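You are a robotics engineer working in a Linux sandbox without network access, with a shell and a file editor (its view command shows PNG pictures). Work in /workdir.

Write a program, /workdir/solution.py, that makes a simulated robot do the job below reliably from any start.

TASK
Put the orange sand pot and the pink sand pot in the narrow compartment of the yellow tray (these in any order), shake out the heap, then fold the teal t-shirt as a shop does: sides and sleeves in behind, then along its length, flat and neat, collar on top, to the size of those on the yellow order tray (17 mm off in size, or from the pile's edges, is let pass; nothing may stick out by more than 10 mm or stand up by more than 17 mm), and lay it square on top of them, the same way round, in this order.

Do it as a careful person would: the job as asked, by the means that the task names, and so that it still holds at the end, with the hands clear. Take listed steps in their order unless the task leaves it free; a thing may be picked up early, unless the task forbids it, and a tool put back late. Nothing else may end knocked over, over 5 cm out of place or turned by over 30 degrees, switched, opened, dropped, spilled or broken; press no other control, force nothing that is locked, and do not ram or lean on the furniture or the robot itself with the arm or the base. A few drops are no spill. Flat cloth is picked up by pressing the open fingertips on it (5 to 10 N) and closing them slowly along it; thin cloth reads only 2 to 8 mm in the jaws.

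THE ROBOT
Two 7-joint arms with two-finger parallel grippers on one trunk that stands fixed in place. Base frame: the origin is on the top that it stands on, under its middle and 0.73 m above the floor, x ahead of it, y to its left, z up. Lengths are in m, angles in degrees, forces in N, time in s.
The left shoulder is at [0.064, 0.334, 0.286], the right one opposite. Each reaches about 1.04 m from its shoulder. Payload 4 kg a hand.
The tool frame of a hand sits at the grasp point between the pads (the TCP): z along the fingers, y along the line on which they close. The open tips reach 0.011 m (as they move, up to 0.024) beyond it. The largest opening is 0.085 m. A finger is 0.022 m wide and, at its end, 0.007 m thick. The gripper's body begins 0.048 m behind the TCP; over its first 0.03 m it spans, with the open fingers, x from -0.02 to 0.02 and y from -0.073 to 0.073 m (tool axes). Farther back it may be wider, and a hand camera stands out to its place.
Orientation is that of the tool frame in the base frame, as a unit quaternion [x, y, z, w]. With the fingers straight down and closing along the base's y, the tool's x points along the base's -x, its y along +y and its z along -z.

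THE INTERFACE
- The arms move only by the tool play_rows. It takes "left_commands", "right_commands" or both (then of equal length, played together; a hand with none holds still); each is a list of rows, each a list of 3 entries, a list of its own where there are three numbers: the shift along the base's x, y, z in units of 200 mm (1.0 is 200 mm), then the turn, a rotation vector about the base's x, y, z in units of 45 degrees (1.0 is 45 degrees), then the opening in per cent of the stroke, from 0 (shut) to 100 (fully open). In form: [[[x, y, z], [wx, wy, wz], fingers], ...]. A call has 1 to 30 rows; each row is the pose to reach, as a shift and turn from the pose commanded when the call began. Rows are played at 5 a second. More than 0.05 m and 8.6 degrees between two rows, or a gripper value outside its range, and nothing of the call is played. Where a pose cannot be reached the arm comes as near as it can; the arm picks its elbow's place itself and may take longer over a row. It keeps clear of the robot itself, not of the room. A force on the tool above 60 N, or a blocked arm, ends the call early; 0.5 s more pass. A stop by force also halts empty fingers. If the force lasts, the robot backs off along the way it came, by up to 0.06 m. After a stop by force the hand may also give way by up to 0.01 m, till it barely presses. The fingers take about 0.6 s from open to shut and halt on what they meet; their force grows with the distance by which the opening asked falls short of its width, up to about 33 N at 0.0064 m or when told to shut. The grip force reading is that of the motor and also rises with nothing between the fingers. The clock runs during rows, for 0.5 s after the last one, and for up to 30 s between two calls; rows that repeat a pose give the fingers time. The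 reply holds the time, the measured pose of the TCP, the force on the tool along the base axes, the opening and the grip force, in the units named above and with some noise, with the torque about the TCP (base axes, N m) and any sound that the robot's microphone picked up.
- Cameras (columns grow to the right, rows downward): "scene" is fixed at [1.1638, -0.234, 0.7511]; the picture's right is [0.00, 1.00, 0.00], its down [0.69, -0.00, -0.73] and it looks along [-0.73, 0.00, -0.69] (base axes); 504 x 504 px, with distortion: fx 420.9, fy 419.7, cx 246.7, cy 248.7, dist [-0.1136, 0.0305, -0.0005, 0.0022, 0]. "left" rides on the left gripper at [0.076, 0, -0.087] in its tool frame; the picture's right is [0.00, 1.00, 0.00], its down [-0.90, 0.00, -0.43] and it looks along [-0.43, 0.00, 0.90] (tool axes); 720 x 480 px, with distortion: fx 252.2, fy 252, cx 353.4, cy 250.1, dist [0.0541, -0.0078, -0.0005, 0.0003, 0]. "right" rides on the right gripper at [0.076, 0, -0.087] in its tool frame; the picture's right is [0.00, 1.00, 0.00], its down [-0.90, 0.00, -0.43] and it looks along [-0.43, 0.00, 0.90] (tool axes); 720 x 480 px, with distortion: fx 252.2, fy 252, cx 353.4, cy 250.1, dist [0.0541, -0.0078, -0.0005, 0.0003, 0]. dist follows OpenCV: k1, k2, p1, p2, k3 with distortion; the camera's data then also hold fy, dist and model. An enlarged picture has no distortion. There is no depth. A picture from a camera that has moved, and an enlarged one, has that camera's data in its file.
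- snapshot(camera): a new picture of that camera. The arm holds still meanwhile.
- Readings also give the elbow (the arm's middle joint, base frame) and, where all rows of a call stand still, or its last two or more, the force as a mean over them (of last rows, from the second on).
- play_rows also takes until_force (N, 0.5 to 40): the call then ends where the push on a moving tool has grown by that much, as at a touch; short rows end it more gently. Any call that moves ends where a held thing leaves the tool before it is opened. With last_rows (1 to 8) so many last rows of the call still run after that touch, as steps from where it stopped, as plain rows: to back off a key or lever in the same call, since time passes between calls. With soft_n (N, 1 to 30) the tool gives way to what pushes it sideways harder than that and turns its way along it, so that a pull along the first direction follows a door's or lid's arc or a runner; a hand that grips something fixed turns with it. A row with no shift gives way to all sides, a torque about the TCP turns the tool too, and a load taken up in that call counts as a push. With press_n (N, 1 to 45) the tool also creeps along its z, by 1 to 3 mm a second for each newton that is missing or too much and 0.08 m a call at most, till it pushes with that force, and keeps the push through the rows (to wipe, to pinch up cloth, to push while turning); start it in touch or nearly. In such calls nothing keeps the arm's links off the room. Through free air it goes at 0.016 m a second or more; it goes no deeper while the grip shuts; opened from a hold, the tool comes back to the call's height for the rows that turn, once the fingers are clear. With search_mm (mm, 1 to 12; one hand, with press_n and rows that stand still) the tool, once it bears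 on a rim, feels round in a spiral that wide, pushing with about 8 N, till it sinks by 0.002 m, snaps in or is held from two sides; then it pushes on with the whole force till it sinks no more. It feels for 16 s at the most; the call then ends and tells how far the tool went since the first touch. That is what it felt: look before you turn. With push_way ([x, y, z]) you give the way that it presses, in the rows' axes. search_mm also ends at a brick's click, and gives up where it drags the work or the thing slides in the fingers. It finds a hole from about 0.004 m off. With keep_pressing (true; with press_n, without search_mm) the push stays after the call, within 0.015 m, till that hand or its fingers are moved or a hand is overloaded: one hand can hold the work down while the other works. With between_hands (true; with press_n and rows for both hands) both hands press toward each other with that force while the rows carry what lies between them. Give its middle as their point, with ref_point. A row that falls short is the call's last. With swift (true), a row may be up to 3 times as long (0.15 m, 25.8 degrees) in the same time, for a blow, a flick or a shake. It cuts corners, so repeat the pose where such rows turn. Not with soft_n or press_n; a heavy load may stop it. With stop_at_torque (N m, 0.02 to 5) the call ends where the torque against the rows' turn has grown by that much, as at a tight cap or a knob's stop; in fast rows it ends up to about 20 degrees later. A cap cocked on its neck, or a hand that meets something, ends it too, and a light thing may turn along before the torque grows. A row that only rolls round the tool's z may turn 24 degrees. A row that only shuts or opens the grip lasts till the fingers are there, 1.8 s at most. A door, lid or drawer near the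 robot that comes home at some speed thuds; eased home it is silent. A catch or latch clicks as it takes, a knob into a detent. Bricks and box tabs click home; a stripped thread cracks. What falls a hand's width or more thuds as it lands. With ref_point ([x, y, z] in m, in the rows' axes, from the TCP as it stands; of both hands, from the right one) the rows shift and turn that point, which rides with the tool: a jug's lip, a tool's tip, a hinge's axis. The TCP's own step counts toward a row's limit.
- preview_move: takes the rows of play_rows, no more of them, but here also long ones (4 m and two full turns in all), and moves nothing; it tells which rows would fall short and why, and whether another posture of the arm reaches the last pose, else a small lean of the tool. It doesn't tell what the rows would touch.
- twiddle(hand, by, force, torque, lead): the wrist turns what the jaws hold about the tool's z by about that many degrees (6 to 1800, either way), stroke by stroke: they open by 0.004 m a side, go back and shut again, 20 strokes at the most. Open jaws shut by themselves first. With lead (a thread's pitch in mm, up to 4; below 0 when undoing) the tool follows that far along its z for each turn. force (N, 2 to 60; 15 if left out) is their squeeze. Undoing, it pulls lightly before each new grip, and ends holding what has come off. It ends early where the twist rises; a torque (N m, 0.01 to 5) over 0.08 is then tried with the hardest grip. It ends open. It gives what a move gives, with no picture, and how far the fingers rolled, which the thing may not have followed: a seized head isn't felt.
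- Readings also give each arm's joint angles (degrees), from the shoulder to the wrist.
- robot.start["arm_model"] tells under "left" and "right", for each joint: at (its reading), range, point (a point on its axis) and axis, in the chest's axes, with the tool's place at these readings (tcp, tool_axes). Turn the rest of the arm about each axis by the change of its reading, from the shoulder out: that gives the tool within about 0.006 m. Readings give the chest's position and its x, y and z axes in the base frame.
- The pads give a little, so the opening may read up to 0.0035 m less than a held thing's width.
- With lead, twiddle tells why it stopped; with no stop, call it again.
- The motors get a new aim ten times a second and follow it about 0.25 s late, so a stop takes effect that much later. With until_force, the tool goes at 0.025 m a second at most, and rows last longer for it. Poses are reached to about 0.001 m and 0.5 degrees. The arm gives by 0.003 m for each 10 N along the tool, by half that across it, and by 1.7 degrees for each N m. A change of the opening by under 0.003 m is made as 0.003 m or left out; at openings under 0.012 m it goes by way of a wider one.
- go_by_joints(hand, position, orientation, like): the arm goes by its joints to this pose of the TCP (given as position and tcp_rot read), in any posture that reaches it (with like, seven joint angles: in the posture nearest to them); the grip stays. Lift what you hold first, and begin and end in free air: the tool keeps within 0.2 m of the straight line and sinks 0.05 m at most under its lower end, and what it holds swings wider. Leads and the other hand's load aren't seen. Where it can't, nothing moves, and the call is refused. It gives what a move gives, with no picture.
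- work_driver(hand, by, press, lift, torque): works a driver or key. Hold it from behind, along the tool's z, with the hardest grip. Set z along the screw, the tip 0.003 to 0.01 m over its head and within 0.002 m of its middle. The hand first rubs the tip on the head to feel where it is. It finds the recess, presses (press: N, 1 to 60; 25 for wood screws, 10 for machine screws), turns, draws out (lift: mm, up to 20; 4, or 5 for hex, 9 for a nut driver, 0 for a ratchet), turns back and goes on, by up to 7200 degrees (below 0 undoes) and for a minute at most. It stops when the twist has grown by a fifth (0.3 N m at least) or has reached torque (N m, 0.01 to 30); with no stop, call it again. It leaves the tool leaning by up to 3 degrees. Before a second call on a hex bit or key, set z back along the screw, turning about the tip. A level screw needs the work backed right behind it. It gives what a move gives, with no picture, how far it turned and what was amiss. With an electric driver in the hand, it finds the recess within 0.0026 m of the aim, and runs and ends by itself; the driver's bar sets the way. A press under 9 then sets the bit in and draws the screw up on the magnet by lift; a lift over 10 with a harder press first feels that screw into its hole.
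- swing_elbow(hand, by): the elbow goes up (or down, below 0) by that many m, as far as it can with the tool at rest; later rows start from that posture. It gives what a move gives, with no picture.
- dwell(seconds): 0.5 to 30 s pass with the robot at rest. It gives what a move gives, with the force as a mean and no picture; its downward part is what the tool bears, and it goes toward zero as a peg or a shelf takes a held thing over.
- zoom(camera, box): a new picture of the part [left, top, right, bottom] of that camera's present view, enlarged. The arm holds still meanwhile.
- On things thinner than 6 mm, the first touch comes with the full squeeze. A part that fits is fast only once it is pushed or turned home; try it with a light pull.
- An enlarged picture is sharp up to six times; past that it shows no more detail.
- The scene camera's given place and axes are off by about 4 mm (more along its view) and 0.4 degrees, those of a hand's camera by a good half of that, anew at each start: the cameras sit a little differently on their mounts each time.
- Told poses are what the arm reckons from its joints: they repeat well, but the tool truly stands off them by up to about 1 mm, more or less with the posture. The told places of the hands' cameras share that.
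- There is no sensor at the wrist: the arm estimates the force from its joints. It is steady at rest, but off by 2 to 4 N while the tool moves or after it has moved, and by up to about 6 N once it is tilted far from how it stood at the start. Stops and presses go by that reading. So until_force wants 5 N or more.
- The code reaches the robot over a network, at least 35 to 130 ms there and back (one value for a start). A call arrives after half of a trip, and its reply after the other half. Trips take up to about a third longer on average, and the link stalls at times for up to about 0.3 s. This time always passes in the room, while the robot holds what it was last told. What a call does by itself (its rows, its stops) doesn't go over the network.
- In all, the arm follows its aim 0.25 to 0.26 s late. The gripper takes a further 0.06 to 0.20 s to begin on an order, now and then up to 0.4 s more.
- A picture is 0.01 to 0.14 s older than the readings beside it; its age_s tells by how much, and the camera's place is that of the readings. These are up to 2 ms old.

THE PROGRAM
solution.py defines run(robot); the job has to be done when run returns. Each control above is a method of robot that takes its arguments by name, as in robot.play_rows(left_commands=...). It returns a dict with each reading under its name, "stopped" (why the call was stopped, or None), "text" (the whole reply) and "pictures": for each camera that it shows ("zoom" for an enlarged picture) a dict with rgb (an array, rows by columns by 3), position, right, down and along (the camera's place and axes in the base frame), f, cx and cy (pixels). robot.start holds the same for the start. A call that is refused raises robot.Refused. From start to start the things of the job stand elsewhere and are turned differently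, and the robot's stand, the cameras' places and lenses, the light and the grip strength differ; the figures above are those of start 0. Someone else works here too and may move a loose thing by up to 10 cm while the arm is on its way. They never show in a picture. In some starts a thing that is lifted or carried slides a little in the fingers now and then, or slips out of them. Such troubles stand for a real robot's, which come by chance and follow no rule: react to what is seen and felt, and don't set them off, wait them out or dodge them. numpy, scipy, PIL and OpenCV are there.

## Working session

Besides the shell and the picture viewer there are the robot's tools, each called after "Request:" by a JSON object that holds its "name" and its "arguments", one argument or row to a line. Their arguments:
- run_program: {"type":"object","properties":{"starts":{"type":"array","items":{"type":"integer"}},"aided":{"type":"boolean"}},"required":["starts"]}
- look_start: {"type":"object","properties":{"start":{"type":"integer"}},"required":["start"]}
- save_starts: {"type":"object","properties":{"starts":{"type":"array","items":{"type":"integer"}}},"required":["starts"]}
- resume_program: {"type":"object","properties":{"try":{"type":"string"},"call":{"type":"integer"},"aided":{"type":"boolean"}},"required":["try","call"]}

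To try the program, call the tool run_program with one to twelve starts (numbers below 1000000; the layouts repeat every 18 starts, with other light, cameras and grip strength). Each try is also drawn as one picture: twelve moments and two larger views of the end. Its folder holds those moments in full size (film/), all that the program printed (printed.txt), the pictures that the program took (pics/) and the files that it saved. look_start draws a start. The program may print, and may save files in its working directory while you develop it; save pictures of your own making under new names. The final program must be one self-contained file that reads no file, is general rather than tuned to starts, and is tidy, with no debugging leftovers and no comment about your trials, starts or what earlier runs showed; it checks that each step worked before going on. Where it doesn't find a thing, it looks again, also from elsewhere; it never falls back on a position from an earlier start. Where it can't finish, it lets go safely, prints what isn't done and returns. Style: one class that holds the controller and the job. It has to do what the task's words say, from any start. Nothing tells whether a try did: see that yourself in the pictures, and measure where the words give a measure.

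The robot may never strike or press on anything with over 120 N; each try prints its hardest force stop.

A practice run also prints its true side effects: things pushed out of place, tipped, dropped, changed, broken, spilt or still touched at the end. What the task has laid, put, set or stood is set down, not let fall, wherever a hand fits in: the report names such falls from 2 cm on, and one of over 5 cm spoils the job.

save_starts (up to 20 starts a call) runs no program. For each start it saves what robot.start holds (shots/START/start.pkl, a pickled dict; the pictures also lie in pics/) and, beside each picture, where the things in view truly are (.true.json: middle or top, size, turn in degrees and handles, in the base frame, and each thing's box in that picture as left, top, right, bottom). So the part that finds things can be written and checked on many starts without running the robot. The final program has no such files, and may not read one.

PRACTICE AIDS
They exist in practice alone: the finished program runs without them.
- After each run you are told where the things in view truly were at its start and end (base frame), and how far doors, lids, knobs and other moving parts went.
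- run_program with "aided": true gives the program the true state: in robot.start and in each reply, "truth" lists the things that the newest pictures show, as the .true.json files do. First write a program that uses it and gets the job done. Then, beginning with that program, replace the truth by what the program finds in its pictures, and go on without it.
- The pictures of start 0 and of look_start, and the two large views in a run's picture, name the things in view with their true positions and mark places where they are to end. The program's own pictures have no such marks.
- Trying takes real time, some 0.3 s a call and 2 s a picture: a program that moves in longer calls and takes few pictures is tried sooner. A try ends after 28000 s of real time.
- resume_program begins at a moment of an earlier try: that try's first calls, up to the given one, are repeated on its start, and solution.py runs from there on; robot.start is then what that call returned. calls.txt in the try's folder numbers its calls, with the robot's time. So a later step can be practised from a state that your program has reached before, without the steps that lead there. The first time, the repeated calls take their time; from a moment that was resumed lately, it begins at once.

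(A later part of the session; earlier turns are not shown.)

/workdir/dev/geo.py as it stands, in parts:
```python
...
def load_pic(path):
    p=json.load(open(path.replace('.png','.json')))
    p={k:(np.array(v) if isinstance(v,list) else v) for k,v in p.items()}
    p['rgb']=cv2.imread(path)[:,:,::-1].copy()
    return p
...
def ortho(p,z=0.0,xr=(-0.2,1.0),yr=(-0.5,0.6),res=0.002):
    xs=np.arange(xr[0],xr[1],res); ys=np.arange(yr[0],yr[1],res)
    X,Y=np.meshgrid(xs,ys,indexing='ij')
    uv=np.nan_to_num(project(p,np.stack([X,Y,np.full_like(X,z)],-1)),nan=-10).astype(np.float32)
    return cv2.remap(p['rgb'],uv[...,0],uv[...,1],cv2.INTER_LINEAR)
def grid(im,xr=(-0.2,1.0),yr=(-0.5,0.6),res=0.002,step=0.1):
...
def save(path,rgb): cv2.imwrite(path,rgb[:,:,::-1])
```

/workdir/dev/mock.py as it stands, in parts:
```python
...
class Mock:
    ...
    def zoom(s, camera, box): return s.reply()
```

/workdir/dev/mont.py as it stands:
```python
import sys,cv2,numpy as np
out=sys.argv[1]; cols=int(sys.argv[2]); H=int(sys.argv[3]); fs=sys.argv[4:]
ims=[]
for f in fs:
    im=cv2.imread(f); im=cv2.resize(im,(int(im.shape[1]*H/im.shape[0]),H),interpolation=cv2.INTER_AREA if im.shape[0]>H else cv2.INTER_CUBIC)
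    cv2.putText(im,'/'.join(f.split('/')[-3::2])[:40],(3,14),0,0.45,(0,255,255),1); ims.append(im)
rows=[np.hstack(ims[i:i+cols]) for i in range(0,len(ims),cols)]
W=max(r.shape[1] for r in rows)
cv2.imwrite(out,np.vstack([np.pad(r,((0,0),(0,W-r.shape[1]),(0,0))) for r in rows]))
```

View /workdir/tmp/a.png

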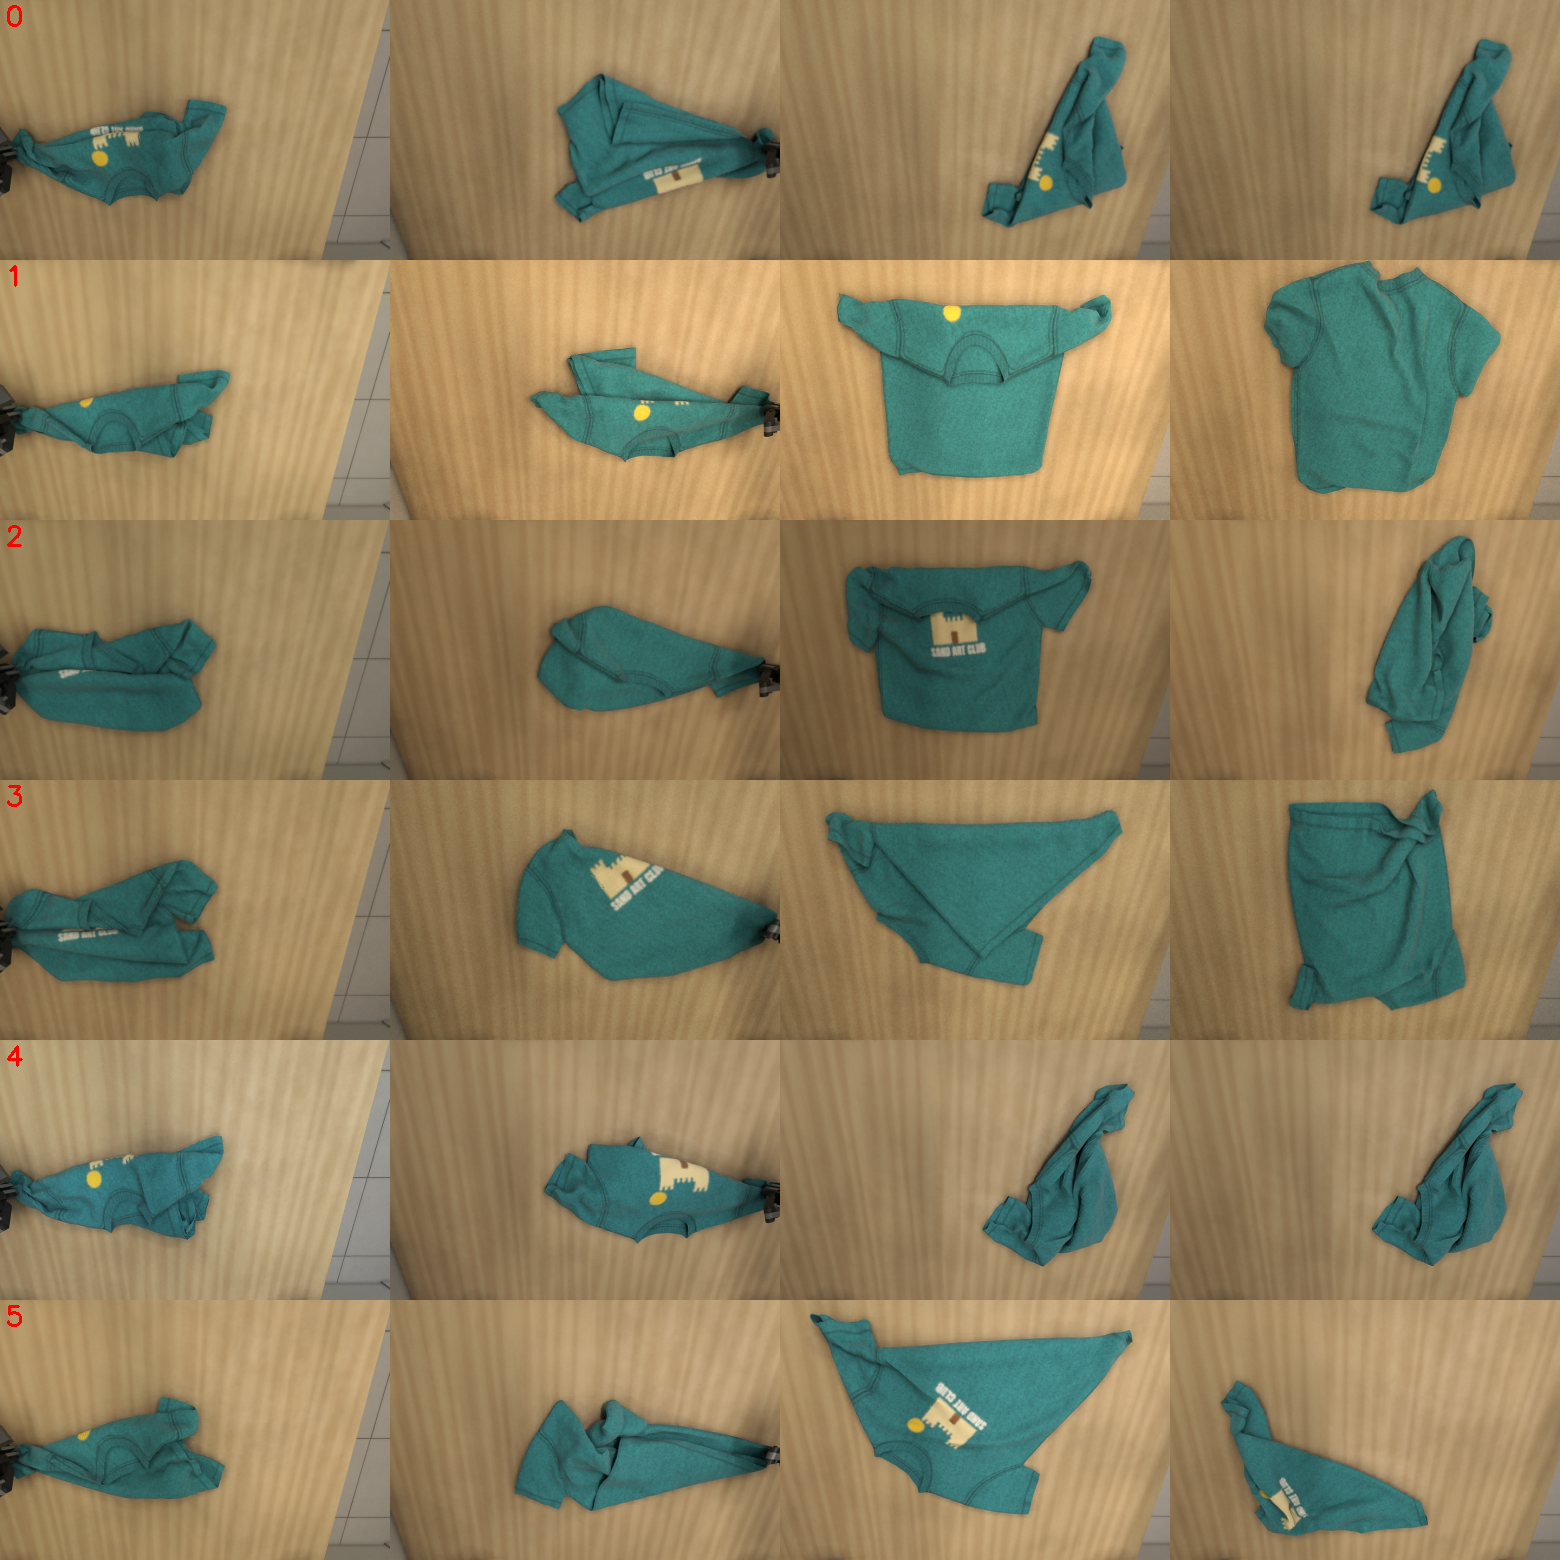

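View /workdir/tmp/b.png

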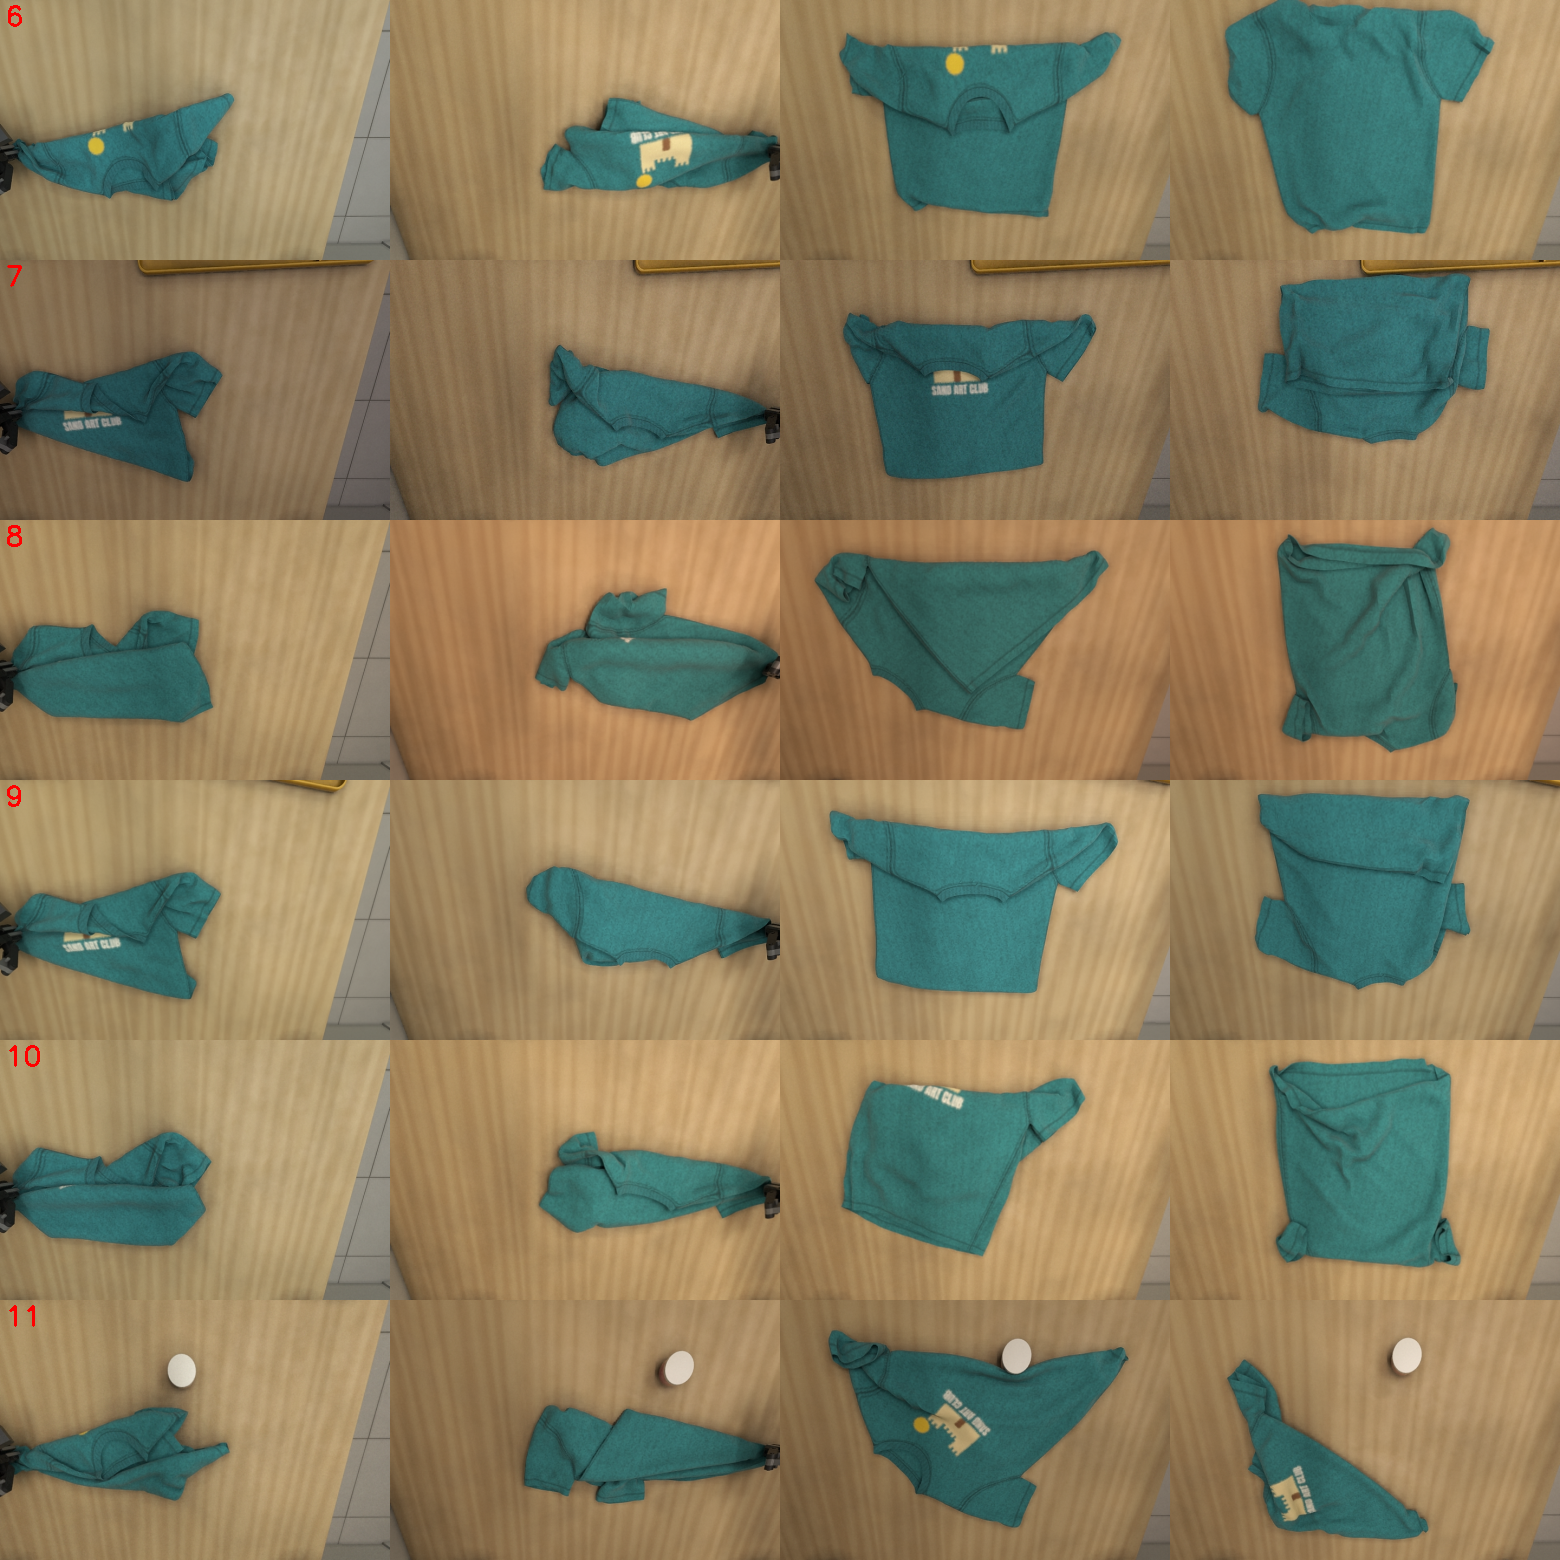

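```bash
cd /workdir/dev; d=../runs/006_start6/pics; python3 mont.py ../tmp/a.png 3 360 $d/066_zoom.png $d/073_left.png $d/074_right.png $d/079_zoom.png $d/091_zoom.png $d/103_zoom.png $d/110_left.png $d/111_right.png $d/123_zoom.png $d/109_scene.png $d/115_scene.png $d/125_zoom.png; grep -E "side|hem |spread" ../runs/006_start6/printed.txt | cut -c1-220
```

```text
[69.9 800s] STOPPED stopped in row 10 (left hand): the arm was blocked (upper arm on something outside); the commanded pose is now the measured one
[77.7 902s] spread {'own_corners': [[0.223, -0.152, 0.003], [0.244, 0.126, 0.002], [0.493, 0.207, 0.005], [0.512, -0.217, 0.005]], 'neck': [0.395, -0.005, 0.006], 'lies_open': 0.66, 'top_z': 0.029}
[77.7 904s] face up False hem 0.2787938306347542 span 0.424425494050487 len 0.16180930133957075
[103.6 1264s] spread {'own_corners': [[0.19, -0.125, 0.002], [0.194, 0.12, 0.002], [0.49, 0.193, 0.001], [0.526, -0.189, 0.009]], 'neck': [0.562, 0.049, 0.004], 'lies_open': 0.84, 'top_z': 0.034}
[103.6 1265s] face up False hem 0.24503265088555035 span 0.38377597631951904 len 0.3735883429658908
[125.3 1462s] side {'own_corners': [[0.193, -0.128, 0.002], [0.195, 0.109, 0.002], [0.487, 0.144, 0.002], [0.527, -0.188, 0.009]], 'neck': [0.565, 0.054, 0.002], 'lies_open': 0.71, 'top_z': 0.04}
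[143.8 1570s] side {'own_corners': [[0.19, -0.109, 0.009], [0.195, 0.109, 0.002], [0.488, 0.152, 0.001], [0.476, 0.043, 0.011]], 'neck': [0.567, 0.048, 0.002], 'lies_open': 0.55, 'top_z': 0.043}
[165.0 1760s] hem {'own_corners': [[0.464, -0.052, 0.029], [0.453, 0.12, 0.023], [0.49, 0.158, 0.001], [0.478, 0.048, 0.011]], 'neck': [0.568, 0.048, 0.002], 'lies_open': 0.34, 'top_z': 0.063}
```

View /workdir/tmp/a.png

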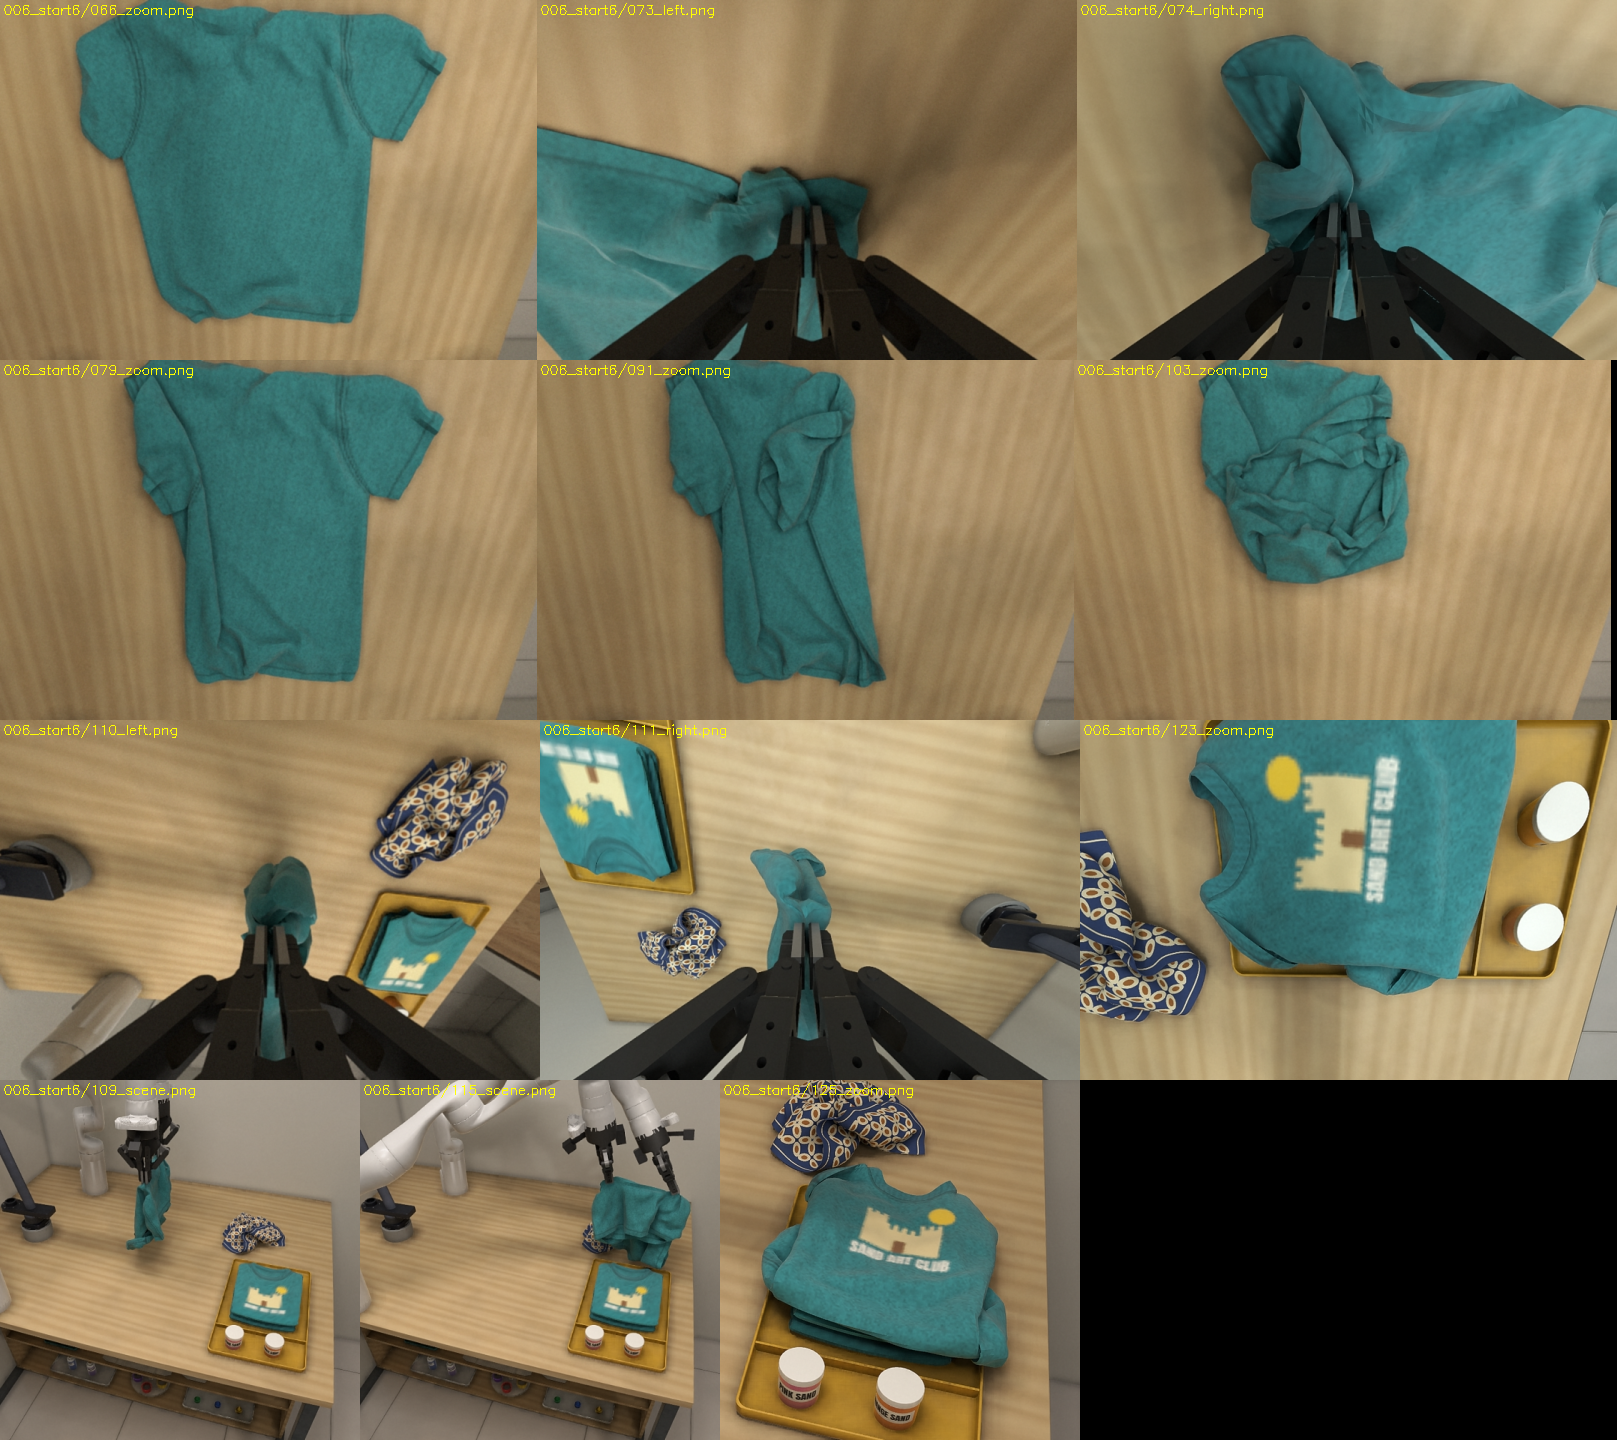

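```bash
cd /workdir/dev; grep -H -B1 STOPPED ../runs/006*/printed.txt | cut -c9-230; python3 - <<'EOF'
from geo import *
import glob
ims=[]
for i,k in [(1,3),(9,3),(6,4),(1,4),(5,3),(3,3)]:
    f=sorted(glob.glob(f'../runs/006_start{i}/pics/*zoom.png'))[k]
    p=load_pic(f)
    kw=dict(xr=(0.12,0.62),yr=(-0.28,0.28),res=0.001)
    ims.append(grid(ortho(p,0.002,**kw),step=0.05,**kw))
save('../tmp/a.png',np.vstack([np.hstack(ims[:3]),np.hstack(ims[3:])]))
EOF
```

```text
006_start0/printed.txt-[69.2 742s] hung {'own_corners': [[0.249, -0.144, 0.029], [0.356, -0.142, 0.002], [0.257, -0.036, 0.012], [0.192, -0.231, 0.295]], 'neck': [0.166, -0.208, 0.096], 'lies_open': 0.25, 'top_z': 0.326}
006_start0/printed.txt:[70.3 758s] STOPPED stopped in row 3 (left hand): the arm was blocked (upper arm on something outside); the commanded pose is now the measured one

006_start0/printed.txt-[70.3 758s] stretch 0 right [0.2012, -0.1991, 0.3402, 203.7891, 0.0473, -0.2244, 0.0] gap 0.0022 gf 22.6 F [-1.  -0.5  0.1] q [5.7, -18.2, -23.8, 113.0, -7.1, 83.8, -3.9]
006_start0/printed.txt:[71.3 774s] STOPPED stopped in row 3 (left hand): the arm was blocked (upper arm on something outside); the commanded pose is now the measured one

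006_start0/printed.txt-[71.3 774s] stretch 1 right [0.2001, -0.2049, 0.3404, 203.7891, 0.0236, -0.1122, 0.0] gap 0.0022 gf 23.0 F [-0.8 -0.2 -1. ] q [5.7, -18.9, -22.6, 113.5, -7.0, 84.0, -2.6]
006_start0/printed.txt:[72.5 795s] STOPPED stopped in row 3 (left hand): the arm was blocked (upper arm on something outside); the commanded pose is now the measured one

006_start1/printed.txt-[76.2 786s] pinched left [0.3731, 0.1543, 0.0288, 175.5287, -0.1235, -0.2246, 0.0] gap 0.0041 gf 43.5 F [-0.9 -3.7  6.5] q [39.1, 35.4, 14.0, 123.4, -21.3, 23.4, -3.4]
006_start1/printed.txt:[78.7 852s] STOPPED stopped in row 10 (left hand): the arm was blocked (upper arm on something outside); the commanded pose is now the measured one

006_start1/printed.txt-[78.7 855s] hung {'own_corners': [[0.239, -0.111, 0.002], [0.201, 0.153, 0.002], [0.196, 0.209, 0.298], [0.205, -0.213, 0.312]], 'neck': [0.15, -0.003, 0.216], 'lies_open': 0.24, 'top_z': 0.325}
006_start1/printed.txt:[79.8 877s] STOPPED stopped in row 3 (left hand): the arm was blocked (upper arm on something outside); the commanded pose is now the measured one

006_start1/printed.txt-[79.8 877s] stretch 0 right [0.202, -0.2128, 0.3378, 198.1896, 0.3215, 0.1676, 0.0] gap 0.0032 gf 44.2 F [0.2 2.4 0. ] q [4.6, -19.6, -21.4, 114.5, -7.1, 83.5, -5.9]
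006_start1/printed.txt:[80.7 896s] STOPPED stopped in row 3 (left hand): the arm was blocked (upper arm on something outside); the commanded pose is now the measured one

006_start1/printed.txt-[80.7 896s] stretch 1 right [0.2011, -0.2172, 0.3394, 198.3028, 0.4344, 0.1861, 0.0] gap 0.0032 gf 43.5 F [ 1.8  1.9 -0.2] q [4.6, -20.1, -20.5, 114.5, -6.9, 84.1, -5.0]
006_start1/printed.txt:[81.7 914s] STOPPED stopped in row 3 (left hand): the arm was blocked (upper arm on something outside); the commanded pose is now the measured one

006_start11/printed.txt-[78.5 1046s] pinched left [0.3041, 0.1899, 0.0262, 192.174, -0.0897, -0.2401, 0.0] gap 0.0057 gf 3.9 F [ 0.  -0.9  7.2] q [37.0, 31.6, 10.1, 137.6, -26.4, 12.5, -14.8]
006_start11/printed.txt:[81.0 1098s] STOPPED stopped in row 10 (left hand): the arm was blocked (upper arm on something outside); the commanded pose is now the measured one

006_start4/printed.txt-[76.9 923s] pinched left [0.3661, 0.1349, 0.0273, 178.9687, -0.0021, -0.2292, 0.0] gap 0.0 gf 24.3 F [-2.   0.1  6.2] q [41.9, 35.8, 13.4, 122.8, -20.6, 23.4, -11.0]
006_start4/printed.txt:[79.5 975s] STOPPED stopped in row 10 (left hand): the arm was blocked (upper arm on something outside); the commanded pose is now the measured one

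006_start5/printed.txt-[76.7 847s] pinched left [0.2885, 0.2043, 0.0265, 195.6284, -1.2795, 0.0557, 0.0] gap 0.0041 gf 12.6 F [ 0.9 -2.6  6.9] q [35.3, 31.1, 9.6, 140.1, -28.0, 11.6, -15.0]
006_start5/printed.txt:[79.9 908s] STOPPED stopped in row 10 (left hand): the arm was blocked (upper arm on something outside); the commanded pose is now the measured one

006_start6/printed.txt-[67.4 761s] pinched left [0.2995, 0.1487, 0.027, 197.4923, -0.2092, -0.1482, 0.0] gap 0.0017 gf 30.2 F [-1.1  0.3  4.8] q [45.0, 32.4, 11.0, 134.1, -23.5, 15.3, -30.4]
006_start6/printed.txt:[69.9 800s] STOPPED stopped in row 10 (left hand): the arm was blocked (upper arm on something outside); the commanded pose is now the measured one
```

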